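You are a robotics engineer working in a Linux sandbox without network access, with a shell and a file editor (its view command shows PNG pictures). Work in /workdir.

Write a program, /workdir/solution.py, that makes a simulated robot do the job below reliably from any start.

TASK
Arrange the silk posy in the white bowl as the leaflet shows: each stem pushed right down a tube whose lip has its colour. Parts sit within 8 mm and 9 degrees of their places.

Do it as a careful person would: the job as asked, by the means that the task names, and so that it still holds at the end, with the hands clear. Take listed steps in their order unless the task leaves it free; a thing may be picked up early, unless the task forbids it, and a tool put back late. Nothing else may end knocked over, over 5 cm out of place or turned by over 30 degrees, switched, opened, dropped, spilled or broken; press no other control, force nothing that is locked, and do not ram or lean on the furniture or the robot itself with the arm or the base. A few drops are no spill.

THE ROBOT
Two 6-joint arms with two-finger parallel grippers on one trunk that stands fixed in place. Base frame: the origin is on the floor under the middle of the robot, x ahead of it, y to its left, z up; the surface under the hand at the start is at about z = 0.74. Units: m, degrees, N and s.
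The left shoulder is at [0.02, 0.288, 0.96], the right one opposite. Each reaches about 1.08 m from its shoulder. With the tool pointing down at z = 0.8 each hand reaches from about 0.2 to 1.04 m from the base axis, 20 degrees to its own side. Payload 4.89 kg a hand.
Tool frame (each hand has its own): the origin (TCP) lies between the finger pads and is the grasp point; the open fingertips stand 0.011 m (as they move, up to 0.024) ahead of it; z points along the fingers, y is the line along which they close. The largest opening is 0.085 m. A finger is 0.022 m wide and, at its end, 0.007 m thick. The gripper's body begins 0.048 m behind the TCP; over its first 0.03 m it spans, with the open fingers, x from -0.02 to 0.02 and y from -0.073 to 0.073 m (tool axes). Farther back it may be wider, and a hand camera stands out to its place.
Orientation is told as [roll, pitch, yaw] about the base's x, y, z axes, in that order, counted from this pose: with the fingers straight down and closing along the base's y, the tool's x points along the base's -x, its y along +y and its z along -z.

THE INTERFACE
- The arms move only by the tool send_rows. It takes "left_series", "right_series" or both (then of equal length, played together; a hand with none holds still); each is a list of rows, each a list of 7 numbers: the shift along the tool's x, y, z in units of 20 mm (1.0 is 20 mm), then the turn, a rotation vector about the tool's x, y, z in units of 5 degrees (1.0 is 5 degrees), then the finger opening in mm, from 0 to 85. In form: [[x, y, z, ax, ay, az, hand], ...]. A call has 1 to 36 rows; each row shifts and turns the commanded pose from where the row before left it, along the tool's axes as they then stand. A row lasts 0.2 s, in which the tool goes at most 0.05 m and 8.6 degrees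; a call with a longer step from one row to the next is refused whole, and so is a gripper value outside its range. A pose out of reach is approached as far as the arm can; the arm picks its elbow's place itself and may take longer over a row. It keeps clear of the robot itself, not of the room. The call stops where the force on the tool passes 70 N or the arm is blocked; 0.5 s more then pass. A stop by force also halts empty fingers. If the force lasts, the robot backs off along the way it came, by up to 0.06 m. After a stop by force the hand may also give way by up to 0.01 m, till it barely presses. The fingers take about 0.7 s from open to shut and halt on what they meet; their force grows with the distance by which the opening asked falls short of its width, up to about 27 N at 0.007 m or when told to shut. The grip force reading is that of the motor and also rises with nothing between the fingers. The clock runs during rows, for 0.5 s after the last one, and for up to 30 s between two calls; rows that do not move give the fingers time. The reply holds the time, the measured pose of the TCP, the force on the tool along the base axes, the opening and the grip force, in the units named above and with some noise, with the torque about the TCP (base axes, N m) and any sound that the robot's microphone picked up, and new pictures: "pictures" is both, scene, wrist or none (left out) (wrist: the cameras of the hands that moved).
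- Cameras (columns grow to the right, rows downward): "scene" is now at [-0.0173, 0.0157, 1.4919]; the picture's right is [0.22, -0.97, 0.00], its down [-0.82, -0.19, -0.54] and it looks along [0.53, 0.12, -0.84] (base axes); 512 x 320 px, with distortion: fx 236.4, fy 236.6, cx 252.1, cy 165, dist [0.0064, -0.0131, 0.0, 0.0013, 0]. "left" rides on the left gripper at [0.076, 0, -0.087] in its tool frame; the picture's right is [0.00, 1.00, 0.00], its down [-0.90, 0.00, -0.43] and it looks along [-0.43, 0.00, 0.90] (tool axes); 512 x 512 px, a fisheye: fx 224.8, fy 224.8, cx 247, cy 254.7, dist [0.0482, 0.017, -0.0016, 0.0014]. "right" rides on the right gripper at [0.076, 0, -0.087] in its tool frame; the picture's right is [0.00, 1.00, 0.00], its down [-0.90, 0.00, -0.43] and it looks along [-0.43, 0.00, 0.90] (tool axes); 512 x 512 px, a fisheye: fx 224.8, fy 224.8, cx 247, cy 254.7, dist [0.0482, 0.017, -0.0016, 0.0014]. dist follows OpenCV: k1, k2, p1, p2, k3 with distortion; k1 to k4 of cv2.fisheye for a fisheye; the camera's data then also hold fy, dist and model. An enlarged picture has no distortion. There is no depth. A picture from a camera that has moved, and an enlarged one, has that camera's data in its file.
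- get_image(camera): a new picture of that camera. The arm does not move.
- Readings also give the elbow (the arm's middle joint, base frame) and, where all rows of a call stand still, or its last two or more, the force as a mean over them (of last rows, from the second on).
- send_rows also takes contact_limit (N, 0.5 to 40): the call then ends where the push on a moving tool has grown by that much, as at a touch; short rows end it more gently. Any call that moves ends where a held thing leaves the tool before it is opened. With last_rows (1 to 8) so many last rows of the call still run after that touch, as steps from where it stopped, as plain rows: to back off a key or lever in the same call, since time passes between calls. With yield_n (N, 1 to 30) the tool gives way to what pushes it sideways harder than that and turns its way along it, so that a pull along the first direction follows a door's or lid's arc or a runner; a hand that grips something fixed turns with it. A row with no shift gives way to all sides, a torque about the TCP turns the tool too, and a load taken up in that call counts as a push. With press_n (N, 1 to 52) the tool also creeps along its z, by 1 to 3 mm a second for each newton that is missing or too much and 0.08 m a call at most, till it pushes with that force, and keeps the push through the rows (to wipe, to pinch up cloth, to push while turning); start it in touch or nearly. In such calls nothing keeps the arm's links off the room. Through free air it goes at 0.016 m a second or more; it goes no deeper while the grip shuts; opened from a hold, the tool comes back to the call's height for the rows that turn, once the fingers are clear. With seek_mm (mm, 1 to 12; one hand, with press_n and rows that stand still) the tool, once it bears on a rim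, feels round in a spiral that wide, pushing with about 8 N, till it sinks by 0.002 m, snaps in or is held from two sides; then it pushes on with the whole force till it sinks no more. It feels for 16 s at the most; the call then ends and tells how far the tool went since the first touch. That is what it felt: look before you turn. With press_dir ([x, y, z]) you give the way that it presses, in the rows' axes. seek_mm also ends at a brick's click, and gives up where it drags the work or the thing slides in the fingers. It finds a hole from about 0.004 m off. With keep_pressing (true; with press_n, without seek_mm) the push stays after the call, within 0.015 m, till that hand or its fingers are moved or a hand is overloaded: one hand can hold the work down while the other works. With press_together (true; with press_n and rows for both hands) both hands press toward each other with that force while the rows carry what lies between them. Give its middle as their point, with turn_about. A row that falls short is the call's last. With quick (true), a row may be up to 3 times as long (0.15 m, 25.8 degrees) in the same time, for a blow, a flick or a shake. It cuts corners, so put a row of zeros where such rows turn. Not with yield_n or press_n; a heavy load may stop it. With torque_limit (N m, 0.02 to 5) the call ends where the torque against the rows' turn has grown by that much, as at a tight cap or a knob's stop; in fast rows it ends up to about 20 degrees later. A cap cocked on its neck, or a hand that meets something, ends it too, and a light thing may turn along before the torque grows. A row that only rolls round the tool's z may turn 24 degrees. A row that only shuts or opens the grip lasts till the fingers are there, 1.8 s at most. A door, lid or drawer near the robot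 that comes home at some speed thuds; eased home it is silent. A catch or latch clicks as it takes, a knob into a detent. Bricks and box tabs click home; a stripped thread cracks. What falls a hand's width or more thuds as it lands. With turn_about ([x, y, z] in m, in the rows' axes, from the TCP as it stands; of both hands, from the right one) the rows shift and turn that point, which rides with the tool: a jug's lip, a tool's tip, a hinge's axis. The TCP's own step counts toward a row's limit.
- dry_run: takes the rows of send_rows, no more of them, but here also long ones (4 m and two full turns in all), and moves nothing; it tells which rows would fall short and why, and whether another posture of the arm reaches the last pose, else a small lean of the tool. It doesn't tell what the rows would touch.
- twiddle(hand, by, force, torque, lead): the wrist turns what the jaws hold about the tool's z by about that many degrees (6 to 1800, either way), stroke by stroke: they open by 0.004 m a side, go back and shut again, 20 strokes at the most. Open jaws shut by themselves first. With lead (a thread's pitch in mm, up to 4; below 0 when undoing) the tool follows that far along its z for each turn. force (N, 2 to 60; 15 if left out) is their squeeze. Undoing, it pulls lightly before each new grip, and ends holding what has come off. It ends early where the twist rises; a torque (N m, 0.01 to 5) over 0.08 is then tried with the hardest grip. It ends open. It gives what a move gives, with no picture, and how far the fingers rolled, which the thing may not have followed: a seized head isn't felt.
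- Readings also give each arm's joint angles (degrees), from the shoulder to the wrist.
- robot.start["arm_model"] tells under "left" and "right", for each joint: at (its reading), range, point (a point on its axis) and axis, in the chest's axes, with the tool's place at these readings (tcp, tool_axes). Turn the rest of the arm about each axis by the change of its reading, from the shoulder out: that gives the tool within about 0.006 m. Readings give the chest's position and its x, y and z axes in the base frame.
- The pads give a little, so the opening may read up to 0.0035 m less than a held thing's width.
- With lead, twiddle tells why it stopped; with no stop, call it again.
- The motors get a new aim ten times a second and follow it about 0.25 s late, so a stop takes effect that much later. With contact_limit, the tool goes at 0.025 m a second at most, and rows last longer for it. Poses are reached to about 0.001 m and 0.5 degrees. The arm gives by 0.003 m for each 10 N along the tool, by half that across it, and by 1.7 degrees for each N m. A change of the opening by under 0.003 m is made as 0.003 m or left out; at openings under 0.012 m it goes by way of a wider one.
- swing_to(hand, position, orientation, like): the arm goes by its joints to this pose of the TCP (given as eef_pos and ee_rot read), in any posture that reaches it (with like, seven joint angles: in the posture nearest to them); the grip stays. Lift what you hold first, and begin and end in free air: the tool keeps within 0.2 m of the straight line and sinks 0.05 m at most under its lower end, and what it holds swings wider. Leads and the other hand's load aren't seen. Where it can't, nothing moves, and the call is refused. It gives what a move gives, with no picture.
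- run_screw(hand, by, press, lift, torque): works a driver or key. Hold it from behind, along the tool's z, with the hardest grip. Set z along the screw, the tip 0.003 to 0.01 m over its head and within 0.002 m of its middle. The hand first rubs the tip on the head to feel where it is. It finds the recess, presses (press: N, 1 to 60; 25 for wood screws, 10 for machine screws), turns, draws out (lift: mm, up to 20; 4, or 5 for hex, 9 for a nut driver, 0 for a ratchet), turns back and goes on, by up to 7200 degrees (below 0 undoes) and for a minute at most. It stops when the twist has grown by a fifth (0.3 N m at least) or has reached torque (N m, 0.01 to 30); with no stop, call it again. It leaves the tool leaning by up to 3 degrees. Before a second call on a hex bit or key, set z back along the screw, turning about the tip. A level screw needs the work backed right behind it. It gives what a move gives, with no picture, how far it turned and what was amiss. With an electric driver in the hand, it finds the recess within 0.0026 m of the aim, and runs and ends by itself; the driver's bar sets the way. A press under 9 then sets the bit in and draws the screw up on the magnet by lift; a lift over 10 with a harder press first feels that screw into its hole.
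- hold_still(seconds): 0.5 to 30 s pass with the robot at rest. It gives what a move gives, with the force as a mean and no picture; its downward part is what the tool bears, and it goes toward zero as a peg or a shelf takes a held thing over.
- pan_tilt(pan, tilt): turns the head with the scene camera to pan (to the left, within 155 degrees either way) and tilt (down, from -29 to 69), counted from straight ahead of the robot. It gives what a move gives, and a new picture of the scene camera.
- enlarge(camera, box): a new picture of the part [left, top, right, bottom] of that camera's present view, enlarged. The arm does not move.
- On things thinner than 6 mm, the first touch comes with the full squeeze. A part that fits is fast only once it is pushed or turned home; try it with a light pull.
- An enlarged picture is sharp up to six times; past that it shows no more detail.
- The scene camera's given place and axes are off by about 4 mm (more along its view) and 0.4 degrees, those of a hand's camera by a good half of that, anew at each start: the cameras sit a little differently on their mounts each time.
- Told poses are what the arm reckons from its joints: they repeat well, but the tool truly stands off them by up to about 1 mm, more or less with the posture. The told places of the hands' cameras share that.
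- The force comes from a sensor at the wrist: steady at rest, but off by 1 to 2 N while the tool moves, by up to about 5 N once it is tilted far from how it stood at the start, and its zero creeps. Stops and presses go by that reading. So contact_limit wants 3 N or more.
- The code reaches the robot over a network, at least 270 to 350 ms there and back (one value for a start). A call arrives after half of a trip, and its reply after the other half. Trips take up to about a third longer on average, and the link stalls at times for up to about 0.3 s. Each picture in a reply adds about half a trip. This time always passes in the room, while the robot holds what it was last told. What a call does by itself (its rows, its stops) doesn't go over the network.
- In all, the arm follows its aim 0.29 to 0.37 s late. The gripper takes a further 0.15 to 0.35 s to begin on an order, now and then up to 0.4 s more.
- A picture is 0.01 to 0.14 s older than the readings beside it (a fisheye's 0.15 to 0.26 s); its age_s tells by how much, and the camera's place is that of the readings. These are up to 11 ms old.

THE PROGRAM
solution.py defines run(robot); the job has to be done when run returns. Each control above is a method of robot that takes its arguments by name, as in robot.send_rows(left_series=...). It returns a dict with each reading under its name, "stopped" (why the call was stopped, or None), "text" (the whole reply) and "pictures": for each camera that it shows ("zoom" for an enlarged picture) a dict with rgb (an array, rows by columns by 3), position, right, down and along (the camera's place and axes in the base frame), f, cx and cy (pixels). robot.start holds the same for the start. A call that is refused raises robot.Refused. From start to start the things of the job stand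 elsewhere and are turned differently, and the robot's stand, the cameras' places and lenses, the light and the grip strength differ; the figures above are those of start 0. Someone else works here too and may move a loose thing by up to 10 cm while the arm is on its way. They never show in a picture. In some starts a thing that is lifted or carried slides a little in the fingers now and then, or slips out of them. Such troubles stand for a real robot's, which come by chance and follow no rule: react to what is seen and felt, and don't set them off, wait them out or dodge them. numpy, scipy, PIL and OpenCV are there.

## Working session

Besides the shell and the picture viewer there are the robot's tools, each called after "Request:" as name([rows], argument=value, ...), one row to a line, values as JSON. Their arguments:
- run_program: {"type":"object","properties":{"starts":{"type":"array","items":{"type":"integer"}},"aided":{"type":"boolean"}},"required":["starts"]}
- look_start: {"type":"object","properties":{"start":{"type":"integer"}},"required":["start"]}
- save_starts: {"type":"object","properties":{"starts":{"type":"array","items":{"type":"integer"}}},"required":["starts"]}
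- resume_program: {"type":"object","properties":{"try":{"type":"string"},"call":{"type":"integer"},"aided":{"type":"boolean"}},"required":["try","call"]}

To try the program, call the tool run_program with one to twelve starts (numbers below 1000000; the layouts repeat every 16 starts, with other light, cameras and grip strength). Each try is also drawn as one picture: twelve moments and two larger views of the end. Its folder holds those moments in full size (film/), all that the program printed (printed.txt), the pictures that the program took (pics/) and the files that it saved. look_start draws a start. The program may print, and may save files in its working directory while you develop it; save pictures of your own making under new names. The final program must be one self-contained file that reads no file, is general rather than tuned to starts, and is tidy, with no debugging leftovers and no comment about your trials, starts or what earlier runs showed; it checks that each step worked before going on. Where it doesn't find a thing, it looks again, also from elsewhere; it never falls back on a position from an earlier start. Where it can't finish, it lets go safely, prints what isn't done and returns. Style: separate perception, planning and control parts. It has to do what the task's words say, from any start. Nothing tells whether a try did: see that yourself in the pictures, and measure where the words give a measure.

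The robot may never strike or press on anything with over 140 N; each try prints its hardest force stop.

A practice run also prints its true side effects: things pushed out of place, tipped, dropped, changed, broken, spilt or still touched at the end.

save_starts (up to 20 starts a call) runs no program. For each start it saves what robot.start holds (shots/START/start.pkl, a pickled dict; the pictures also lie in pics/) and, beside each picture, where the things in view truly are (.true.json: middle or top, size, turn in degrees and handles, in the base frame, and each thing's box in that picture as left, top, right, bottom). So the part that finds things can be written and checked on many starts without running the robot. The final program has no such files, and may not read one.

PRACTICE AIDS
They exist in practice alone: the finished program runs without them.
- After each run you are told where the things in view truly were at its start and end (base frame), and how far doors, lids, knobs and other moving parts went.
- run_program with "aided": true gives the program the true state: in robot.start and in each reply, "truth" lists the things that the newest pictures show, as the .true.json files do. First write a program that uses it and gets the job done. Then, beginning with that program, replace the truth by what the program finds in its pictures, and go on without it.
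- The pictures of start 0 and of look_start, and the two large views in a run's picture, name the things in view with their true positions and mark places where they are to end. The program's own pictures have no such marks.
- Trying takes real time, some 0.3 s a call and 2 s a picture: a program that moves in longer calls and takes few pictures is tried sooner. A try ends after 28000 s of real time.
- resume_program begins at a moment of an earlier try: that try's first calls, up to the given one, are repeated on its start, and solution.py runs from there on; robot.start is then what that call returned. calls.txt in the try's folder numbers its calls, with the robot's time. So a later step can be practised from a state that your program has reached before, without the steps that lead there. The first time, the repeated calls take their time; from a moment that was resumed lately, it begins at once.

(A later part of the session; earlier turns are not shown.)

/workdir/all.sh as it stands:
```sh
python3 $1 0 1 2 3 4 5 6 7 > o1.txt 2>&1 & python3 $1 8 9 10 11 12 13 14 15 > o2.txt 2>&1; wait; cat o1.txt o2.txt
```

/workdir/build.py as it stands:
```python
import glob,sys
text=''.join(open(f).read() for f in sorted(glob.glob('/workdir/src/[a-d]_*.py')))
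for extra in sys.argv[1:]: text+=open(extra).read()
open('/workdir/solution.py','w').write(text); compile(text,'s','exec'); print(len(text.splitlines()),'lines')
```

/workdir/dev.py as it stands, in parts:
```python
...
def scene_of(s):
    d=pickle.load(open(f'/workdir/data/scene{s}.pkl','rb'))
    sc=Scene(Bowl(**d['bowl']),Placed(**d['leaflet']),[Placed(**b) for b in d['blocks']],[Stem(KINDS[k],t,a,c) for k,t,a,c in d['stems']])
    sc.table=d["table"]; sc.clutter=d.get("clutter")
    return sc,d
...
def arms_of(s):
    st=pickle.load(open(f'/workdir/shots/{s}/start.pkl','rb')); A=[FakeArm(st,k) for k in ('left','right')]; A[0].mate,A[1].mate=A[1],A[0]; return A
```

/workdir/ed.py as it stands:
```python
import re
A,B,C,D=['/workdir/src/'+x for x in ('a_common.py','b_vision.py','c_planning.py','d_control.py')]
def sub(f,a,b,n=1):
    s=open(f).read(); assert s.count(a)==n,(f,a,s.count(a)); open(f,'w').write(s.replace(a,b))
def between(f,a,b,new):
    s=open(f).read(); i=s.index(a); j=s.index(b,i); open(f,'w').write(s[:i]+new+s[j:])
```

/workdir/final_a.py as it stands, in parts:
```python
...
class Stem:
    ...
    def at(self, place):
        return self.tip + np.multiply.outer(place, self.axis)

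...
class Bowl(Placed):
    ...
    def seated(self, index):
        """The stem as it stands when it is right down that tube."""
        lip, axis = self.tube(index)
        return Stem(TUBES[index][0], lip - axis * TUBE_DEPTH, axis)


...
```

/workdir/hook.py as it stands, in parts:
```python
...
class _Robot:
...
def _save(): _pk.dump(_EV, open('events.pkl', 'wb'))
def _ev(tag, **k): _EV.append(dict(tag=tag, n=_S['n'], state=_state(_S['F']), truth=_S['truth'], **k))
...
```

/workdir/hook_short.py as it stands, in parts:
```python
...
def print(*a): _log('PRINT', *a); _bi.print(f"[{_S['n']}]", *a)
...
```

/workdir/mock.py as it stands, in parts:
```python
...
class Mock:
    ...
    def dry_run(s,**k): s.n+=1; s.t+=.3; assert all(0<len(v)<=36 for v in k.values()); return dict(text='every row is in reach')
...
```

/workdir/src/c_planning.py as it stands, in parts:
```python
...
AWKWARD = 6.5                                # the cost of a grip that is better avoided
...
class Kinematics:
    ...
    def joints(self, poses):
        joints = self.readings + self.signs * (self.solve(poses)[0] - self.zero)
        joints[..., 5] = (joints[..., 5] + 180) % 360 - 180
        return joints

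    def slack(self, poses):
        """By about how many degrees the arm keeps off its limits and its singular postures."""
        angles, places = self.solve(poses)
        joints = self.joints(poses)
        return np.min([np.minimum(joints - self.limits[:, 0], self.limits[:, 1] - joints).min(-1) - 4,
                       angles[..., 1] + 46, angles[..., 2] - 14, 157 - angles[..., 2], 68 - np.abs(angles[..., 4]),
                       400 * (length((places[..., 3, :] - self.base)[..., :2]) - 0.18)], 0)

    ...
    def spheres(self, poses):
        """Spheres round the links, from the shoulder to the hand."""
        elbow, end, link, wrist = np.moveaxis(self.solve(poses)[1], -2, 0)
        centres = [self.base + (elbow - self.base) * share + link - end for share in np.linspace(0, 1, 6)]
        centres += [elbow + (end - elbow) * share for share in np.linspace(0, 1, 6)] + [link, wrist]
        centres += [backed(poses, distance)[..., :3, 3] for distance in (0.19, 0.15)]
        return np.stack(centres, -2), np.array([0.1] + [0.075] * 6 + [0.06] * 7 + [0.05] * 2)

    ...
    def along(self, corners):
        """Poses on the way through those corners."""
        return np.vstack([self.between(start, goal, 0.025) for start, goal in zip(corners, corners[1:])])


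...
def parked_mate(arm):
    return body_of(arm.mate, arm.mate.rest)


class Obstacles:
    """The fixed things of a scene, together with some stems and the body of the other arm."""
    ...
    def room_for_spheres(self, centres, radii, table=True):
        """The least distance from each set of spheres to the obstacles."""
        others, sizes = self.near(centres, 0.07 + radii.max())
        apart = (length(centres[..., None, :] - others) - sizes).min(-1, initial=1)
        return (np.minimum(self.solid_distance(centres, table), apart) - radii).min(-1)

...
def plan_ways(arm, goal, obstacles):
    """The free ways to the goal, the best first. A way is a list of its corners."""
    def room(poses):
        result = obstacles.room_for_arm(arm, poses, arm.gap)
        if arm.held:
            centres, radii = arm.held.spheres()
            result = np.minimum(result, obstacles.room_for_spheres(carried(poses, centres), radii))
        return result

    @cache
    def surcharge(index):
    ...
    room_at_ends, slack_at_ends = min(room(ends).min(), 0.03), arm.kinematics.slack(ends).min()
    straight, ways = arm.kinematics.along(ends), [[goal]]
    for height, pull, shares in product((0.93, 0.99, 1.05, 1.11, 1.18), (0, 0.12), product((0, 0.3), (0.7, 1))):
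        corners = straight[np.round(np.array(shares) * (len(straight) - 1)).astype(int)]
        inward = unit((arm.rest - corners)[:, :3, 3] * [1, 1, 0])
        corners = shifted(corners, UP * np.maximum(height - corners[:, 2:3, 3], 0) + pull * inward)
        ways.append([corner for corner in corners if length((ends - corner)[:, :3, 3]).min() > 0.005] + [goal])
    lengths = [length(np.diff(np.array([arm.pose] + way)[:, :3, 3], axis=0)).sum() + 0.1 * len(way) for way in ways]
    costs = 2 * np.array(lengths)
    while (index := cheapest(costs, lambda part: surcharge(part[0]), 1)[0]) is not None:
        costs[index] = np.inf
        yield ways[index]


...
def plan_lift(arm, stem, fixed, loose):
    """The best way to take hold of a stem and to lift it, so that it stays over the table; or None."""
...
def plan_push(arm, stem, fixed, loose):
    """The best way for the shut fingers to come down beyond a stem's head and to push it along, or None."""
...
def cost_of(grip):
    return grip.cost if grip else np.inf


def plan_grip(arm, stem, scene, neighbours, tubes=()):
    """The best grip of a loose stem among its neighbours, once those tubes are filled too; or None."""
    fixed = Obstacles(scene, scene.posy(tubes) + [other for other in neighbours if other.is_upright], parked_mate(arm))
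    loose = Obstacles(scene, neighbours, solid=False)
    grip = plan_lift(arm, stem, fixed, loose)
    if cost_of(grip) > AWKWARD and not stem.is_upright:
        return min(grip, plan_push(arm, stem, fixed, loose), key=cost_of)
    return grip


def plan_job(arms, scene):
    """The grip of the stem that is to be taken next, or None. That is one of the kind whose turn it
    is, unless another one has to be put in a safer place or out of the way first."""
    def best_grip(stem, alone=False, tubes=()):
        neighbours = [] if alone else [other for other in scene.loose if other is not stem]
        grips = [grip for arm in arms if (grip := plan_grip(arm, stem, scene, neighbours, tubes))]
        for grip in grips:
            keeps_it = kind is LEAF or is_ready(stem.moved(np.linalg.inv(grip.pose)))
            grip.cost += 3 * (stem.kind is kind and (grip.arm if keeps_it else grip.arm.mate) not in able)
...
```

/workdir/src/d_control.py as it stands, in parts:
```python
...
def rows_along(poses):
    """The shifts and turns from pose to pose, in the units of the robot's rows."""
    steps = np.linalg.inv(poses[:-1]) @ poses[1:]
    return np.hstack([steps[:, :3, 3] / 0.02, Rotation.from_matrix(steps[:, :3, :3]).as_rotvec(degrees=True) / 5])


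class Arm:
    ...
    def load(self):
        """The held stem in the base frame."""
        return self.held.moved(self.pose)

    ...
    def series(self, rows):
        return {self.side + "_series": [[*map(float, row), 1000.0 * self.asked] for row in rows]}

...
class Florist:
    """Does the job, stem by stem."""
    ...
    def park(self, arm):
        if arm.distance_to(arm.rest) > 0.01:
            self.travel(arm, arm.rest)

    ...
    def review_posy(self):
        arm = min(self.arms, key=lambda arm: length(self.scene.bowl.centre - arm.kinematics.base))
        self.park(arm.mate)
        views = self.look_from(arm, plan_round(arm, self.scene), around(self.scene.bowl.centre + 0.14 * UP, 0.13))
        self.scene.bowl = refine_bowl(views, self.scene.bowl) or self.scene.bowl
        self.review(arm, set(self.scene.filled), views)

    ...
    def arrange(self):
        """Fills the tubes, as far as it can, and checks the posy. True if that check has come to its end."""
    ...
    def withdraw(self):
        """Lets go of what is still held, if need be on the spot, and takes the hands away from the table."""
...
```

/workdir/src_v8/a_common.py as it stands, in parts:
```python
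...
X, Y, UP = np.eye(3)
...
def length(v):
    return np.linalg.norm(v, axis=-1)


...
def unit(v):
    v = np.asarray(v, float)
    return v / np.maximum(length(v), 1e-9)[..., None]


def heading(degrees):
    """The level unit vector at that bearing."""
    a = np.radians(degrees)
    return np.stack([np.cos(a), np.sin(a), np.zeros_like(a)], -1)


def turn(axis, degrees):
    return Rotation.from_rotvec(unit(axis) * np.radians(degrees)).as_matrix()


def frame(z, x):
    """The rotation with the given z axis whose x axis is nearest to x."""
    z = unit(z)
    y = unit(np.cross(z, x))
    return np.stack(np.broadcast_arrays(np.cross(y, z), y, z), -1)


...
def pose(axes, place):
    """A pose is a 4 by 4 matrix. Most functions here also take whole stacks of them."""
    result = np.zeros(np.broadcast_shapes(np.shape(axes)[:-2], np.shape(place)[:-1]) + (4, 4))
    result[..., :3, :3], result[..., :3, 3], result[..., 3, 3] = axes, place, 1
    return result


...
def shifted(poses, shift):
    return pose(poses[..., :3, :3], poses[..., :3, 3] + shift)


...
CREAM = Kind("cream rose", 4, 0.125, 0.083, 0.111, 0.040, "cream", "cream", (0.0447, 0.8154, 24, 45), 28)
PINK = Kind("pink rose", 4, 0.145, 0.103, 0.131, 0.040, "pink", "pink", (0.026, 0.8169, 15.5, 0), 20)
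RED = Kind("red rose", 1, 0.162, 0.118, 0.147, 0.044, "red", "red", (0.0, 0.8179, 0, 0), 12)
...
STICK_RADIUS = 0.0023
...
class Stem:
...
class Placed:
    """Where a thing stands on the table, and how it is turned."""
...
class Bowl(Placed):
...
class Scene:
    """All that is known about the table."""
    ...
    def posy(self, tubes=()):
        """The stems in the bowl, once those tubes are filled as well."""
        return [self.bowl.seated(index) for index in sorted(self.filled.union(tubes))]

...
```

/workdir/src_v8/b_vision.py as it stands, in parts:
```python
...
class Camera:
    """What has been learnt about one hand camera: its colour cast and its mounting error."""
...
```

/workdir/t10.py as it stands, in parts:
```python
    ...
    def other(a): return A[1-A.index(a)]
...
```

```bash
cd /workdir && cat > dbg.py <<'EOF'


def run(robot):
    import pickle, time
    s = robot.start
    old = pickle.load(open('/workdir/shots/7/start.pkl', 'rb'))
    for k in ('arm_model', 'pictures'): s[k] = s.get(k) or old[k]
    f = Florist(robot); L, R = f.arms; L.asked = .004; K = L.kinematics
    def tell(tag, goal):
        P = K.along([L.pose, goal]); t = robot.dry_run(**L.series(rows_along(P)))['text']
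        print(tag, K.joints(goal).round(0), round(float(K.slack(goal)), 1), t[:110].replace('left hand would fall short', 'SHORT'))
    for n, d in dict(x=X, y=Y, z=UP, t=L.pose[:3, 2]).items():
        for sg in (1, -1): tell(f'{n}{sg}', shifted(L.pose, sg * .04 * d))
    for a in (10, 25): tell(f'upright{a}', pose(turn(np.cross(L.pose[:3, 2], -UP), a) @ L.pose[:3, :3], L.pose[:3, 3]))
    for a in (20, -20): tell(f'roll{a}', L.pose @ pose(turn(UP, a), np.zeros(3)))
    tell('up', shifted(L.pose, UP * .15))
EOF
python3 build.py dbg.py
```

```text
1931 lines
```

Request:
resume_program(try="034_start55", call=830)

```text
start 55: the program ran to its end; ended at 2058 s after 13 calls; force stops 0; side effects: none; picture: runs/039_start55/film.png
truly, at the start (base frame, m): posy bowl middle [0.57, 0.149, 0.779], turned -81.0 degrees; leaf sprig middle [0.711, 0.554, 0.752], turned -164.0 degrees; leaf sprig middle [0.375, -0.263, 0.75], turned -126.0 degrees; leaf sprig middle [0.393, 0.285, 0.75], turned 64.0 degrees; leaf sprig middle [0.45, -0.318, 0.75], turned 154.0 degrees; lavender stem middle [0.391, 0.394, 0.808], turned -90.0 degrees; lavender stem middle [0.42, -0.237, 0.808], turned 5.0 degrees; lavender stem middle [0.463, 0.544, 0.808], turned 90.0 degrees; lavender stem middle [0.476, -0.084, 0.808], turned -177.0 degrees; cream rose middle [0.456, 0.317, 0.751], turned 97.0 degrees; cream rose middle [0.511, -0.075, 0.78], turned -25.0 degrees; cream rose middle [0.328, 0.541, 0.751], turned -3.0 degrees; cream rose middle [0.389, 0.088, 0.752], turned 116.0 degrees; pink rose middle [0.498, 0.231, 0.751], turned 160.0 degrees; pink rose middle [0.323, -0.023, 0.751], turned -2.0 degrees; pink rose middle [0.626, 0.289, 0.752], turned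 -80.0 degrees
truly, at the end (base frame, m): posy bowl middle [0.569, 0.149, 0.779], turned -81.0 degrees; leaf sprig middle [0.554, 0.23, 0.836], turned -177.0 degrees; leaf sprig middle [0.489, 0.134, 0.836], turned -87.0 degrees; leaf sprig middle [0.65, 0.165, 0.835], turned 68.0 degrees; leaf sprig middle [0.579, 0.067, 0.835], turned -140.0 degrees; lavender stem middle [0.495, 0.203, 0.834], turned -90.0 degrees; lavender stem middle [0.643, 0.096, 0.834], turned 61.0 degrees; lavender stem middle [0.622, 0.223, 0.834], turned -170.0 degrees; lavender stem middle [0.515, 0.076, 0.834], turned 175.0 degrees; cream rose middle [0.617, 0.114, 0.844], turned -44.0 degrees; cream rose middle [0.52, 0.184, 0.844], turned -119.0 degrees; cream rose middle [0.534, 0.101, 0.844], turned -72.0 degrees; cream rose middle [0.603, 0.198, 0.844], turned -117.0 degrees; pink rose middle [0.498, 0.231, 0.751], turned 160.0 degrees; pink rose middle [0.562, 0.188, 0.856], turned -30.0 degrees; pink rose middle [0.576, 0.11, 0.856], turned -164.0 degrees
x1 [  8.  21. 154. 212.  83.  93.] 2.5 every row is in reach
x-1 [ 12.  22. 165. 224.  85.  96.] -7.8 SHORT: row 1, 2 (row 1: the arm would meet the robot's body; short by 0.02 m and 0.0 degr
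y1 [ -1.  20. 164. 220.  78.  85.] -7.0 SHORT: row 1, 2 (row 1: the arm would meet the robot's body; short by 0.02 m and 0.0 degr
y-1 [ 19.  21. 155. 214.  89. 101.] 1.9 every row is in reach
z1 [ 10.   6. 159. 201.  84.  94.] -1.7 SHORT: row 1, 2 (row 1: the arm would meet the robot's body; short by 0.019 m and 0.0 deg
z-1 [ 10.  36. 159. 232.  84.  94.] -2.1 every row is in reach
t1 [ 11.  31. 156. 224.  84.  95.] 1.4 every row is in reach
t-1 [  8.   6. 163. 206.  83.  93.] -5.8 SHORT: row 1, 2 (row 1: the arm would meet the robot's body; short by 0.02 m and 0.0 degr
upright10 [ 11.   9. 155. 191.  86.  94.] 2.3 every row is in reach
upright25 [ 12.   4. 145. 161.  88.  95.] 11.9 every row is in reach
roll20 [ 10.  21. 160. 217.  84.  74.] -2.7 every row is in reach
roll-20 [ 10.  21. 160. 217.  84. 114.] -2.7 every row is in reach
up [ 10. -23. 150. 164.  84.  94.] 7.1 SHORT: row 1, 2, 3, 4, 5, 6, 7 (row 1: the arm would meet the robot's body; short by 0.02
```

```bash
cd /workdir && cat > e10.py <<'EOF'
from ed import *
sub(C,'''    """The free ways to the goal, the best first. A way is a list of its corners."""
''','''    """The free ways to the goal, each a list of its corners, the best first. The last ones begin
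    with a step that unfolds a cramped arm."""
''')
sub(C,'''    costs = 2 * np.array(lengths)
    while (index''','''    upright = pose(frame(-UP, arm.pose[:3, 0]), arm.pose[:3, 3])
    outward = shifted(arm.pose, 0.05 * unit(arm.pose[:3, 3] - arm.kinematics.base))
    ways = [first + way for first in ([], [upright], [outward]) for way in ways]
    costs = np.add.outer([0, 10, 10], 2 * np.array(lengths)).ravel()
    while (index''')
EOF
python3 e10.py && cat > dbg.py <<'EOF'


def run(robot):
    import pickle, time
    s = robot.start
    old = pickle.load(open('/workdir/shots/7/start.pkl', 'rb'))
    for k in ('arm_model', 'pictures'): s[k] = s.get(k) or old[k]
    f = Florist(robot); L, R = f.arms; L.asked = .004
    d = pickle.load(open('/workdir/data/scene55.pkl', 'rb'))
    sc = f.scene = Scene(Bowl(**d['bowl']), Placed(**d['leaflet']), [Placed(**b) for b in d['blocks']], [])
    sc.table = d['table']; sc.clutter = d['clutter']; sc.filled = set(range(15)); f.calibrated = True
    for a, c in zip(f.arms, d['cams']): a.camera = Camera(**c)
    f.park(L); print('parked', L.pose[:3, 3])
    print(f.arrange(), len(sc.filled)); f.withdraw()
EOF
python3 build.py dbg.py; export OMP_NUM_THREADS=1; (bash all.sh t10.py > t10_new.txt 2>&1 &) ; sleep 1
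```

```text
1933 lines
```

Request:
resume_program(try="034_start55", call=830)

```text
start 55: the program ran to its end; ended at 4318 s after 1265 calls; force stops 0; side effects: none; picture: runs/040_start55/film.png
truly, at the start (base frame, m): posy bowl middle [0.57, 0.149, 0.779], turned -81.0 degrees; leaf sprig middle [0.711, 0.554, 0.752], turned -164.0 degrees; leaf sprig middle [0.375, -0.263, 0.75], turned -126.0 degrees; leaf sprig middle [0.393, 0.285, 0.75], turned 64.0 degrees; leaf sprig middle [0.45, -0.318, 0.75], turned 154.0 degrees; lavender stem middle [0.391, 0.394, 0.808], turned -90.0 degrees; lavender stem middle [0.42, -0.237, 0.808], turned 5.0 degrees; lavender stem middle [0.463, 0.544, 0.808], turned 90.0 degrees; lavender stem middle [0.476, -0.084, 0.808], turned -177.0 degrees; cream rose middle [0.456, 0.317, 0.751], turned 97.0 degrees; cream rose middle [0.511, -0.075, 0.78], turned -25.0 degrees; cream rose middle [0.328, 0.541, 0.751], turned -3.0 degrees; cream rose middle [0.389, 0.088, 0.752], turned 116.0 degrees; pink rose middle [0.498, 0.231, 0.751], turned 160.0 degrees; pink rose middle [0.323, -0.023, 0.751], turned -2.0 degrees; pink rose middle [0.626, 0.289, 0.752], turned -80.0 degrees
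truly, at the end (base frame, m): posy bowl middle [0.572, 0.147, 0.779], turned -76.0 degrees; leaf sprig middle [0.551, 0.226, 0.836], turned -173.0 degrees; leaf sprig middle [0.493, 0.126, 0.836], turned -83.0 degrees; leaf sprig middle [0.652, 0.169, 0.835], turned 72.0 degrees; leaf sprig middle [0.589, 0.066, 0.835], turned -135.0 degrees; lavender stem middle [0.495, 0.195, 0.834], turned -91.0 degrees; lavender stem middle [0.65, 0.1, 0.834], turned 65.0 degrees; lavender stem middle [0.619, 0.225, 0.834], turned -166.0 degrees; lavender stem middle [0.524, 0.07, 0.834], turned 179.0 degrees; cream rose middle [0.623, 0.115, 0.844], turned -40.0 degrees; cream rose middle [0.521, 0.178, 0.844], turned -114.0 degrees; cream rose middle [0.54, 0.096, 0.844], turned -39.0 degrees; cream rose middle [0.603, 0.198, 0.844], turned -113.0 degrees; pink rose middle [0.347, 0.051, 0.751], turned -175.0 degrees; pink rose middle [0.562, 0.185, 0.856], turned -22.0 degrees; pink rose middle [0.582, 0.108, 0.856], turned 113.0 degrees
parked [0.4219 0.6194 1.0802]
Looking again: no pink rose is to be had.
Looking again: no pink rose is to be had.
Looking again: no pink rose is to be had.
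Looking again: the pink rose does not go into its tube.
Looking again: the pink rose does not go into its tube.
Looking again: the pink rose does not go into its tube.
Looking again: the pink rose does not go into its tube.
Looking again: the pink rose does not go into its tube.
Looking again: the pink rose does not go into its tube.
Looking again: a stem does not stand in its tube.
True 15
```

```bash
cd /workdir && cp final_a.py solution.py; cat t10_new.txt | cut -c1-200; export OMP_NUM_THREADS=1; python3 - <<'EOF'
from dev import *
sc,d=scene_of(55)
for i in range(12,16): print(i,sc.bowl.seated(i).at(.0725).round(3))
EOF
```

```text
0 filled 17 time 70 worst 5.8 over bowl 0.00 edge 0.00 tilts 28 28 28 28 2 2 20 2 4 4 13 4 14 13 13 14 11
1 filled 17 time 115 worst 12.2 over bowl 0.00 edge 0.00 tilts 28 28 28 28 2 2 2 17 4 4 4 11 14 13 13 14 11
2 filled 17 time 180 worst 21.2 over bowl 0.00 edge 0.00 tilts 28 28 28 28 2 2 2 2 4 4 4 11 14 13 19 14 11
3 aside leaf sprig [ 0.337 -0.175  0.753] left s cost 9.4 pl 50 sl -82 d 22.0 gap 20 tilt 3 lift 24
3 filled 17 time 61 worst 10.7 over bowl 0.00 edge 0.00 tilts 28 28 28 31 2 2 2 23 4 4 4 13 13 14 14 13 12
4 aside leaf sprig [0.376 0.297 0.757] left H cost 6.4 pl 95 sl 82 d 10.0 gap 56 tilt 1 lift 24
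4 filled 17 time 64 worst 3.9 over bowl 0.00 edge 0.00 tilts 28 28 28 28 2 2 2 2 4 4 4 4 13 13 13 13 11
5 filled 17 time 66 worst 5.2 over bowl 0.00 edge 0.00 tilts 28 28 28 28 2 2 17 2 4 4 11 4 13 14 13 14 11
6 take leaf sprig [ 0.391 -0.038  0.843] right s cost 6.6 pl 50 sl 58 d 13.0 gap 20 tilt 53 lift 5
6 filled 17 time 56 worst 3.9 over bowl 0.00 edge 0.00 tilts 28 28 28 22 2 2 6 3 4 4 5 14 14 13 13 14 11
7 take lavender stem [ 0.608 -0.304  0.747] right s cost 6.1 pl 55 sl 82 d 22.0 gap 20 tilt 5 lift 0
7 filled 17 time 122 worst 9.7 over bowl 0.00 edge 0.00 tilts 28 28 28 28 2 2 2 2 4 4 4 5 14 13 13 14 11
8 take cream rose [ 0.433 -0.282  0.762] right s cost 6.4 pl 70 sl 82 d 20.5 gap 10 tilt 49 lift 0
8 filled 17 time 50 worst 4.0 over bowl 0.00 edge 0.00 tilts 28 28 31 28 2 2 2 2 4 4 4 4 13 14 13 14 11
9 filled 17 time 62 worst 5.4 over bowl 0.00 edge 0.00 tilts 28 28 28 28 2 2 23 2 4 4 15 4 13 14 13 14 11
10 filled 17 time 137 worst 12.2 over bowl 0.00 edge 0.00 tilts 28 28 28 28 2 2 2 12 4 4 9 4 14 13 13 14 11
11 filled 17 time 182 worst 18.2 over bowl 0.00 edge 0.00 tilts 28 28 28 28 2 2 2 23 4 4 4 13 13 14 13 14 11
12 PUSH leaf sprig [0.38  0.361 0.757] right 8.7 [ 0.98 -0.18  0.  ] 30.0
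12 filled 17 time 89 worst 7.8 over bowl 0.00 edge 0.00 tilts 28 28 28 28 2 2 2 12 4 4 4 9 14 13 13 14 11
13 filled 17 time 54 worst 4.7 over bowl 0.00 edge 0.00 tilts 28 28 28 28 2 2 2 2 4 4 4 7 14 13 14 13 11
14 filled 17 time 50 worst 4.7 over bowl 0.00 edge 0.00 tilts 28 28 28 28 2 2 2 15 4 4 4 9 13 14 14 13 11
15 filled 17 time 47 worst 3.3 over bowl 0.00 edge 0.00 tilts 28 28 28 33 2 2 15 2 4 11 4 4 14 13 13 14 11
12 [0.606 0.155 0.858]
13 [0.563 0.186 0.858]
14 [0.532 0.143 0.858]
15 [0.575 0.112 0.858]
```

View /workdir/runs/040_start55/film.png

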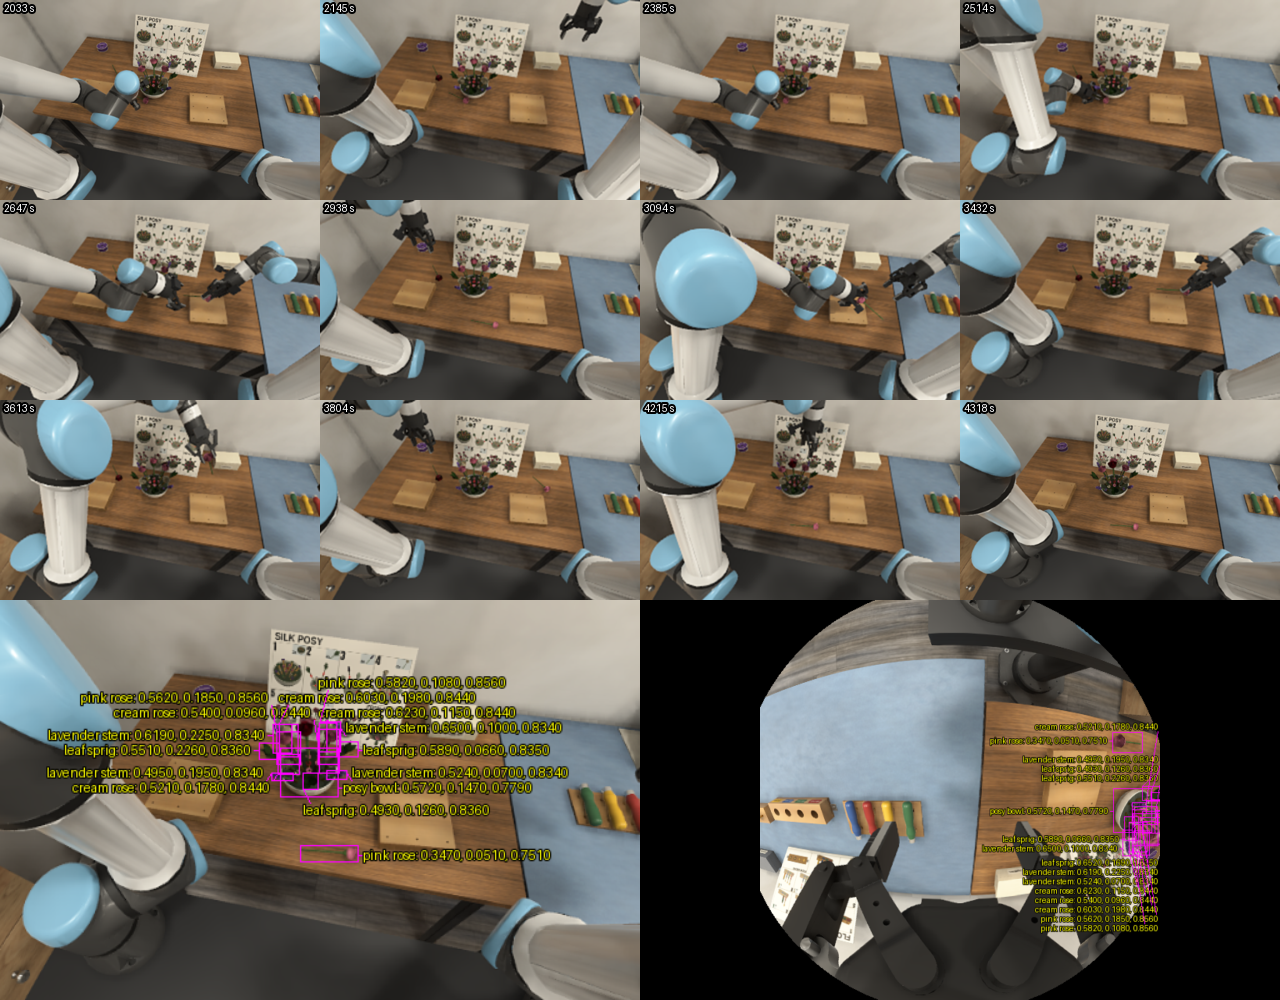

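```bash
cd /workdir && export OMP_NUM_THREADS=1 && cat > t43.py <<'EOF'
from dev import *
def soft(arm,stem,sc):
    fixed=Obstacles(sc,[],parked_mate(arm)); loose=Obstacles(sc,sc.posy(),solid=False)
    return plan_lift(arm,stem,fixed,loose)
for s in map(int,sys.argv[1:]):
    rng=np.random.default_rng(s); sc,d=scene_of(s); A=arms_of(s); sc.loose=[]; sc.filled=set(range(12)); out=[]
    while len(out)<5:
        kind=[CREAM,PINK,RED][rng.integers(3)]; mid=sc.bowl.centre+heading(rng.uniform(0,360))*rng.uniform(.085,.14)
        ax=unit(heading(rng.uniform(0,360))+UP*(kind.width/2-.001-STICK_RADIUS)/kind.head); st=Stem(kind,mid-ax*[1,1,0]*kind.length/2+UP*STICK_RADIUS,ax)
        if Obstacles(sc).room_for_spheres(*st.spheres(),table=False)<0: continue
        h=min((plan_grip(a,st,sc,[]) for a in A),key=cost_of); txt=f'{cost_of(h):.0f}{"p" if h and h.pushes else ""}'
        if cost_of(h)>12: txt+=f'(soft {min(cost_of(soft(a,st,sc)) for a in A):.0f})'
        out.append(txt)
    print(s,*out,flush=True)
EOF
timeout 570 bash all.sh t43.py
```

```text
0 16p(soft 13) 4 3 5 16(soft 9)
1 9p 8p 2 inf(soft 19) 9
2 7 13(soft 11) 4 7 5
3 4 inf(soft 29) 13(soft 10) 5 6
4 5 10p 23p(soft 15) inf(soft 17) 7
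5 2 8p 6 inf(soft 13) 9
6 147p(soft 19) 6 7 7 5
7 8 6 7 4 3
8 6 6 6 6 8p
9 5 inf(soft inf) 8 5 9
10 5 5 2 5 3
11 6 74p(soft 14) 9 7p 9p
12 9 4 inf(soft 11) 7 3
13 8 inf(soft inf) 5 7 4
14 8p 7 5 7 98p(soft 19)
15 6 5 3 5 6
```

```bash
cd /workdir && cat > e11.py <<'EOF'
from ed import *
between(C,'def plan_grip(','def plan_job(','''def plan_grip(arm, stem, scene, neighbours, tubes=()):
    """The best grip of a loose stem among its neighbours, once those tubes are filled too; or None.
    As a last resort the hand may brush past the posy."""
    posy, standing, mate = scene.posy(tubes), [other for other in neighbours if other.is_upright], parked_mate(arm)
    fixed, loose = Obstacles(scene, posy + standing, mate), Obstacles(scene, neighbours, solid=False)
    grip = plan_lift(arm, stem, fixed, loose)
    if cost_of(grip) > AWKWARD and not stem.is_upright:
        grip = min(grip, plan_push(arm, stem, fixed, loose), key=cost_of)
    if cost_of(grip) > 3 * AWKWARD:
        fixed, loose = Obstacles(scene, standing, mate), Obstacles(scene, posy + neighbours, solid=False)
        if brushing := plan_lift(arm, stem, fixed, loose):
            grip = min(grip, replace(brushing, cost=brushing.cost + AWKWARD), key=cost_of)
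    return grip


''')
EOF
python3 e11.py && cat > dbg.py <<'EOF'


def run(robot):
    import pickle, time
    s = robot.start
    old = pickle.load(open('/workdir/shots/7/start.pkl', 'rb'))
    for k in ('arm_model', 'pictures'): s[k] = s.get(k) or old[k]
    f = _S['F'] = Florist(_Robot(robot)); L, R = f.arms; L.asked = .004
    d = pickle.load(open('/workdir/data/scene55.pkl', 'rb'))
    sc = f.scene = Scene(Bowl(**d['bowl']), Placed(**d['leaflet']), [Placed(**b) for b in d['blocks']], [])
    sc.table = d['table']; sc.clutter = d['clutter']; sc.filled = set(range(16)); f.calibrated = True
    for a, c in zip(f.arms, d['cams']): a.camera = Camera(**c)
    f.park(L)
    with suppress(Trouble): f.review_posy()
    print(sorted(sc.filled))
    lift, push = plan_lift, plan_push
    def only_brushing(arm, stem, fixed, loose):
        under = length(stem.head - sc.bowl.centre) < .12
        return None if under and len(loose.radii) < 100 else lift(arm, stem, fixed, loose)
    globals()['plan_lift'] = only_brushing
    print(f.arrange(), len(sc.filled)); f.withdraw(); _ev('end'); _save()
EOF
python3 build.py hook.py dbg.py
```

```text
2013 lines
```

Request:
resume_program(try="034_start55", call=830)

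```text
start 55: the program ran to its end; ended at 2472 s after 241 calls; force stops 0; side effects: none; picture: runs/041_start55/film.png
truly, at the start (base frame, m): posy bowl middle [0.57, 0.149, 0.779], turned -81.0 degrees; leaf sprig middle [0.711, 0.554, 0.752], turned -164.0 degrees; leaf sprig middle [0.375, -0.263, 0.75], turned -126.0 degrees; leaf sprig middle [0.393, 0.285, 0.75], turned 64.0 degrees; leaf sprig middle [0.45, -0.318, 0.75], turned 154.0 degrees; lavender stem middle [0.391, 0.394, 0.808], turned -90.0 degrees; lavender stem middle [0.42, -0.237, 0.808], turned 5.0 degrees; lavender stem middle [0.463, 0.544, 0.808], turned 90.0 degrees; lavender stem middle [0.476, -0.084, 0.808], turned -177.0 degrees; cream rose middle [0.456, 0.317, 0.751], turned 97.0 degrees; cream rose middle [0.511, -0.075, 0.78], turned -25.0 degrees; cream rose middle [0.328, 0.541, 0.751], turned -3.0 degrees; cream rose middle [0.389, 0.088, 0.752], turned 116.0 degrees; pink rose middle [0.498, 0.231, 0.751], turned 160.0 degrees; pink rose middle [0.323, -0.023, 0.751], turned -2.0 degrees; pink rose middle [0.626, 0.289, 0.752], turned -80.0 degrees
truly, at the end (base frame, m): posy bowl middle [0.569, 0.149, 0.779], turned -81.0 degrees; leaf sprig middle [0.554, 0.23, 0.836], turned -177.0 degrees; leaf sprig middle [0.489, 0.134, 0.836], turned -87.0 degrees; leaf sprig middle [0.65, 0.165, 0.835], turned 68.0 degrees; leaf sprig middle [0.579, 0.067, 0.835], turned -140.0 degrees; lavender stem middle [0.495, 0.203, 0.834], turned -90.0 degrees; lavender stem middle [0.643, 0.097, 0.834], turned 61.0 degrees; lavender stem middle [0.622, 0.223, 0.834], turned -170.0 degrees; lavender stem middle [0.515, 0.076, 0.834], turned 175.0 degrees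; cream rose middle [0.617, 0.114, 0.844], turned -44.0 degrees; cream rose middle [0.52, 0.184, 0.844], turned -119.0 degrees; cream rose middle [0.534, 0.101, 0.844], turned -72.0 degrees; cream rose middle [0.603, 0.198, 0.844], turned -117.0 degrees; pink rose middle [0.53, 0.143, 0.856], turned -40.0 degrees; pink rose middle [0.562, 0.188, 0.856], turned -30.0 degrees; pink rose middle [0.576, 0.11, 0.856], turned -164.0 degrees
[53] [0, 1, 2, 3, 4, 5, 6, 7, 8, 9, 10, 11, 12, 13, 15]
[239] True 17
```

```bash
cd /workdir && cp final_a.py solution.py; grep -n "GRIP\|got\|PUSH\|PUT\|inserted\|stop\|PRINT\|TEXT" runs/041_start55/dev.txt | cut -c1-190; export OMP_NUM_THREADS=1; (timeout 550 python3 mock.py 7 | tail -3) & (timeout 550 python3 mock.py 12 | tail -3) & wait; awk 'length > 120 {print FILENAME": "FNR": "length}' src/*.py
```

```text
1:[   1    0.0]    TEXT left hand would fall short: row 1, 2, 3, 4, 5, 6, 7, 8, 9, 11, 12, 13, 14, 15, 16, 17, 18, 19, 20, 21, 22, 23 (row 1: the arm would meet the robot's body; short by 0.
2:[   2    0.0]    TEXT left hand would fall short: row 1, 2, 3, 4, 6, 7, 8, 9, 10, 11, 12, 13, 14, 15, 16, 17, 18, 19, 20, 21, 22, 23 (row 1: the arm would meet the robot's body; short by 0
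3:[   3    0.0]    TEXT left hand would fall short: row 1, 2, 3, 4, 5, 6, 7, 8, 9, 10, 11, 13, 14, 15, 16, 17, 18, 19, 20, 21, 22, 23, 24 (row 1: the arm would meet the robot's body; short b
4:[   4    0.0]    TEXT left hand would fall short: row 1, 2, 3, 4, 5, 6, 7, 9, 10, 11, 12, 13, 14, 15, 16, 17, 18, 19, 20, 21, 22, 23, 24, 25, 26 (row 1: the arm would meet the robot's body
5:[   5    0.0]    TEXT left hand would fall short: row 1, 2, 3, 4, 5, 6, 7, 8, 9, 11, 12, 13, 14, 15, 16, 17, 19, 20, 21, 22, 23, 24 (row 1: the arm would meet the robot's body; short by 0.
6:[   6    0.0]    TEXT left hand would fall short: row 1, 2, 3, 4, 5, 6, 7, 8, 9, 11, 12, 13, 14, 15, 16, 17, 18, 19, 20, 21, 22, 23, 24, 25, 26, 27 (row 1: the arm would meet the robot's b
7:[   7    0.0]    TEXT left hand would fall short: row 1, 2, 3, 4, 6, 7, 8, 9, 10, 11, 12, 13, 14, 15, 16, 17, 18, 20, 21, 22, 23, 24, 25 (row 1: the arm would meet the robot's body; short 
8:[   8    0.0]    TEXT left hand would fall short: row 1, 2, 3, 4, 5, 6, 7, 8, 9, 10, 11, 13, 14, 15, 16, 17, 18, 19, 21, 22, 23, 24, 25, 26 (row 1: the arm would meet the robot's body; sho
9:[   9    0.0]    TEXT left hand would fall short: row 1, 2, 3, 4, 5, 6, 7, 9, 10, 11, 12, 13, 14, 15, 16, 17, 18, 19, 20, 22, 23, 24, 25, 26, 27 (row 1: the arm would meet the robot's body
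10:[  10    0.0]    TEXT left hand would fall short: row 1, 2, 3, 4, 5, 6, 7, 8, 9, 10, 11, 12, 13, 15, 16, 17, 18, 19, 20, 21, 23, 24, 25, 26, 27, 28 (row 1: the arm would meet the robot's 
11:[  11    0.0]    TEXT left hand would fall short: row 1, 2, 3, 4, 5, 6, 7, 8, 9, 10, 11, 12, 13, 15, 16, 17, 18, 19, 20, 21, 22, 23, 24, 25, 26 (row 1: the arm would meet the robot's body
12:[  12    0.0]    TEXT left hand would fall short: row 1, 2, 3, 4, 5, 6, 7, 8, 9, 10, 11, 12, 13, 15, 16, 17, 18, 19, 20, 21, 22, 23, 24, 25, 26 (row 1: the arm would meet the robot's body
13:[  13    0.0]    TEXT left hand would fall short: row 1, 2, 3, 4, 5, 6, 7, 8, 9, 10, 11, 12, 13, 15, 16, 17, 18, 19, 20, 21, 22, 23, 24, 25, 26, 27, 28 (row 1: the arm would meet the robo
14:[  14    0.0]    TEXT left hand would fall short: row 1, 2, 3, 4, 5, 6, 7, 8, 9, 11, 12, 13, 14, 15, 16, 17, 18, 19, 20, 21, 22, 24, 25, 26, 27, 28, 29 (row 1: the arm would meet the robo
15:[  15    0.0]    TEXT left hand would fall short: row 1, 2, 3, 4, 5, 6, 7, 8, 9, 10, 11, 12, 13, 14, 15, 16, 17, 18, 20, 21, 22, 23, 24, 25, 26 (row 1: the arm would meet the robot's body
16:[  16    0.0]    TEXT left hand would fall short: row 1, 2, 3, 4, 5, 6, 7, 8, 9, 10, 11, 12, 13, 14, 15, 17, 18, 19, 20, 21, 22, 23, 25, 26, 27, 28, 29, 30, 31 (row 1: the arm would meet 
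17:[  17    0.0]    TEXT left hand would fall short: row 1, 2, 3, 4, 5, 6, 7, 8, 9, 10, 11, 12, 13, 14, 15, 16, 17, 18, 20, 21, 22, 23, 24, 25, 26, 27, 28, 29 (row 1: the arm would meet the 
18:[  18    0.0]    TEXT left hand would fall short: row 1, 2, 3, 4, 5, 6, 7, 8, 9, 10, 11, 12, 14, 15, 16, 17, 18, 19, 20, 21, 22, 23, 24, 25, 27, 28, 29, 30, 31, 32 (row 1: the arm would m
19:[  19    0.0]    TEXT left hand would fall short: row 1, 2, 3, 4, 5, 6, 7, 8, 9, 10, 11, 12, 14, 15, 16, 17, 18, 19, 20, 21, 22, 23, 24, 25, 26, 27, 28, 29, 30 (row 1: the arm would meet 
20:[  20    0.0]    TEXT left hand would fall short: row 1, 2, 3, 4, 5, 6, 7, 8, 9, 10, 11, 12, 13, 14, 15, 17, 18, 19, 20, 21, 22, 23, 24, 25, 26, 27, 28 (row 1: the arm would meet the robo
21:[  21    0.0]    TEXT left hand would fall short: row 1, 2, 3, 4, 5, 6, 7, 8, 9, 10, 11, 12, 13, 14, 15, 17, 18, 19, 20, 21, 22, 23, 24, 25, 26, 27, 28 (row 1: the arm would meet the robo
22:[  22    0.0]    TEXT left hand would fall short: row 1, 2, 3, 4, 5, 6, 7, 8, 9, 10, 11, 12, 13, 14, 15, 17, 18, 19, 20, 21, 22, 23, 24, 25, 26, 27, 28, 29, 30 (row 1: the arm would meet 
23:[  23    0.0]    TEXT left hand would fall short: row 1, 2, 3, 4, 5, 6, 7, 8, 9, 10, 11, 12, 13, 14, 16, 17, 18, 19, 20, 21, 22, 23, 24, 25, 26, 27, 29, 30, 31, 32, 33, 34, 35 (row 1: the
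24:[  24    0.0]    TEXT left hand would fall short: row 1, 2, 3, 4, 5, 6, 7, 8, 9, 10, 11, 12, 13, 14, 16, 17, 18, 19, 20, 21, 22, 23, 24, 25, 26, 27, 28, 29, 30, 31, 32 (row 1: the arm wou
28:[  53 2101.7] PRINT [0, 1, 2, 3, 4, 5, 6, 7, 8, 9, 10, 11, 12, 13, 15]
33:[ 108 2220.1] GRIP left pink rose [0.475 0.178 0.757] pl 79.4 sl 94.0 side -0.0 at [0.6, -0.0, 20.5] score 0.60 gap 0.01 cost 19.9 tilt 32
35:[ 110 2225.7]   got True 0.0048
40:[ 123 2247.5] GRIP right pink rose [0.439 0.301 0.913] pl 129.1 sl 20.0 side 0.0 at [0.6, -0.0, 11.8] score 0.80 gap 0.062 cost 0.0 tilt 41
42:[ 125 2253.7]   got True 0.04
51:[ 147 2297.0]   inserted True 16 aside 0 gap 0.0536
54:[ 162 2324.1] GRIP left red rose [0.613 0.38  0.759] pl 85.6 sl 82.0 side -0.0 at [-0.6, 0.0, 15.9] score 0.76 gap 0.02 cost 0.2 tilt 1
56:[ 164 2329.6]   got True 0.0043
61:[ 177 2352.8] GRIP right red rose [0.522 0.359 0.912] pl 145.0 sl 12.0 side 0.0 at [0.4, 0.0, 11.9] score 0.79 gap 0.066 cost 0.0 tilt 43
63:[ 179 2358.5]   got True 0.0451
70:[ 197 2390.7]   inserted False 16 aside 0 gap 0.0449
79:[ 222 2444.2]   inserted True 17 aside 0 gap 0.0592
81:[ 239 2466.7] PRINT True 17
12 True filled 17 robot t 1649 calls 1014 cpu 68
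7 True filled 17 robot t 1526 calls 938 cpu 144
```

```bash
cd /workdir && diff -r src_v8 src | head -220
```

```text
diff -r src_v8/c_planning.py src/c_planning.py
103a104,107
>     def along(self, corners):
>         """Poses on the way through those corners."""
>         return np.vstack([self.between(start, goal, 0.025) for start, goal in zip(corners, corners[1:])])
> 
181,184c185,190
<         centres, radii = arm.kinematics.spheres(poses)
<         links = self.room_for_spheres(centres[..., 2:, :], radii[2:]) - 0.005
<         shoulder = clearance(within(poses, centres[..., :4, :]), radii[:4], gap, approach)
<         return np.min([self.room_for_hand(poses, gap, approach), links, shoulder], 0)
---
>         rooms = [self.room_for_hand(poses, gap, approach)]
>         for each in (backed(poses, distance) for distance in {0.0, approach}):
>             centres, radii = arm.kinematics.spheres(each)
>             rooms.append(self.room_for_spheres(centres[..., 2:, :], radii[2:]) - 0.005)
>             rooms.append(clearance(within(each, centres[..., :4, :]), radii[:4], gap, 0))
>         return np.min(rooms, 0)
208,209c214,216
< def plan_way(arm, goal, obstacles):
<     """The corners of a free way to the goal, or None."""
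---
> def plan_ways(arm, goal, obstacles):
>     """The free ways to the goal, each a list of its corners, the best first. The last ones begin
>     with a step that unfolds a cramped arm."""
217,221c224,226
<     def along(corners):
<         return np.vstack([arm.kinematics.between(a, b, 0.025) for a, b in zip([arm.pose] + corners, corners)])
< 
<     def surcharge(part):
<         poses = along(ways[part[0]])
---
>     @cache
>     def surcharge(index):
>         poses = arm.kinematics.along([arm.pose] + ways[index])
228c233
<     straight, ways = along([goal]), [[goal]]
---
>     straight, ways = arm.kinematics.along(ends), [[goal]]
235,236c240,246
<     index, _ = cheapest(2 * np.array(lengths), surcharge, 1)
<     return None if index is None else ways[index]
---
>     upright = pose(frame(-UP, arm.pose[:3, 0]), arm.pose[:3, 3])
>     outward = shifted(arm.pose, 0.05 * unit(arm.pose[:3, 3] - arm.kinematics.base))
>     ways = [first + way for first in ([], [upright], [outward]) for way in ways]
>     costs = np.add.outer([0, 10, 10], 2 * np.array(lengths)).ravel()
>     while (index := cheapest(costs, lambda part: surcharge(part[0]), 1)[0]) is not None:
>         costs[index] = np.inf
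>         yield ways[index]
380c390,391
<     return crowding(firm, 0.0005, 0.0035) + 800 * np.maximum(0.003 - soft, 0)
---
>     cost = crowding(firm, 0.0005, 0.0035) + 800 * np.maximum(0.003 - soft, 0)
>     return np.where(arm.kinematics.slack(backed(poses, APPROACH)) > 0, cost, np.inf)
411d421
<     costs[arm.kinematics.slack(backed(poses, APPROACH)) < 0] = np.inf
451,453c461,464
<     """The best grip of a loose stem among its neighbours, once those tubes are filled too; or None."""
<     fixed = Obstacles(scene, scene.posy(tubes) + [other for other in neighbours if other.is_upright], parked_mate(arm))
<     loose = Obstacles(scene, neighbours, solid=False)
---
>     """The best grip of a loose stem among its neighbours, once those tubes are filled too; or None.
>     As a last resort the hand may brush past the posy."""
>     posy, standing, mate = scene.posy(tubes), [other for other in neighbours if other.is_upright], parked_mate(arm)
>     fixed, loose = Obstacles(scene, posy + standing, mate), Obstacles(scene, neighbours, solid=False)
456c467,471
<         return min(grip, plan_push(arm, stem, fixed, loose), key=cost_of)
---
>         grip = min(grip, plan_push(arm, stem, fixed, loose), key=cost_of)
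>     if cost_of(grip) > 3 * AWKWARD:
>         fixed, loose = Obstacles(scene, standing, mate), Obstacles(scene, posy + neighbours, solid=False)
>         if brushing := plan_lift(arm, stem, fixed, loose):
>             grip = min(grip, replace(brushing, cost=brushing.cost + AWKWARD), key=cost_of)
479c494
<         return later > AWKWARD and later > cost_of(best_grip(stem, True)) + 1.5
---
>         return later > AWKWARD - 2 and later > cost_of(best_grip(stem, True)) + 1.5
483a499,508
>     def first_grip(wanted):
>         best = min(map(best_grip, wanted), key=cost_of, default=None)
>         if cost_of(best) > AWKWARD:
>             hemmed = [stem for stem in wanted if cost_of(best_grip(stem, True)) < cost_of(best) - 2]
>             for stem, other in sorted(product(hemmed, scene.loose), key=lambda pair: apart(*pair)):
>                 is_in_the_way = other not in wanted and apart(stem, other) < 0.1
>                 if is_in_the_way and cost_of(grip := best_grip(other)) < cost_of(best) - 2:
>                     return grip
>         return best
> 
486,496c511,514
<     wanted = ([stem for stem in scene.loose if may_roll_off(stem)]
<               or [stem for stem in scene.loose if gets_shut_in(stem)]
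<               or [stem for stem in scene.loose if stem.kind is kind])
<     best = min(map(best_grip, wanted), key=cost_of, default=None)
<     if cost_of(best) > AWKWARD:
<         hemmed = [stem for stem in wanted if cost_of(best_grip(stem, True)) < cost_of(best) - 2]
<         for stem, other in sorted(product(hemmed, scene.loose), key=lambda pair: apart(*pair)):
<             is_in_the_way = other not in wanted and apart(stem, other) < 0.1
<             if is_in_the_way and cost_of(grip := best_grip(other)) < cost_of(best) - 2:
<                 return grip
<     return best
---
>     for is_wanted in (may_roll_off, gets_shut_in, lambda stem: stem.kind is kind):
>         if grip := first_grip([stem for stem in scene.loose if is_wanted(stem)]):
>             return grip
>     return None
diff -r src_v8/d_control.py src/d_control.py
8a9
> MOST_ROWS = 36                               # in one call
15a17,22
> def rows_along(poses):
>     """The shifts and turns from pose to pose, in the units of the robot's rows."""
>     steps = np.linalg.inv(poses[:-1]) @ poses[1:]
>     return np.hstack([steps[:, :3, 3] / 0.02, Rotation.from_matrix(steps[:, :3, :3]).as_rotvec(degrees=True) / 5])
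> 
> 
51a59,61
>     def series(self, rows):
>         return {self.side + "_series": [[*map(float, row), 1000.0 * self.asked] for row in rows]}
> 
54,55c64
<         rows = [[*map(float, row), 1000.0 * self.asked] for row in rows]
<         for start in range(0, len(rows), 36):
---
>         for start in range(0, len(rows), MOST_ROWS):
57c66
<                 reply = self.robot.send_rows(**{self.side + "_series": rows[start:start + 36]}, **options)
---
>                 reply = self.robot.send_rows(**self.series(rows[start:start + MOST_ROWS]), **options)
64a74,82
>     def can_go(self, way):
>         """Asks the robot whether the arm gets along that way without meeting a limit or the robot itself."""
>         poses = self.kinematics.along([self.pose] + way)
>         rows = rows_along(poses[np.linspace(0, len(poses) - 1, min(len(poses), MOST_ROWS + 1)).astype(int)])
>         try:
>             return "would fall short" not in self.robot.dry_run(**self.series(rows))["text"]
>         except self.robot.Refused:
>             return False
> 
66,68c84
<         steps = np.linalg.inv(poses[:-1]) @ poses[1:]
<         rows = np.hstack([steps[:, :3, 3] / 0.02, Rotation.from_matrix(steps[:, :3, :3]).as_rotvec(degrees=True) / 5])
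<         stopped = self.send([*rows, np.zeros(6)], **options)
---
>         stopped = self.send([*rows_along(poses), np.zeros(6)], **options)
148c164
<         way = plan_way(arm, goal, obstacles)
---
>         way = next(filter(arm.can_go, plan_ways(arm, goal, obstacles)), None)
```

```bash
cd /workdir && python3 build.py && cp solution.py final_b.py && cp -r src src_v9 && md5sum solution.py && grep -n "truth\|open(\|pickle\|_log" solution.py
```

```text
1924 lines
e7a95905245bb95b91e1536e9fc9a9fc  solution.py
```

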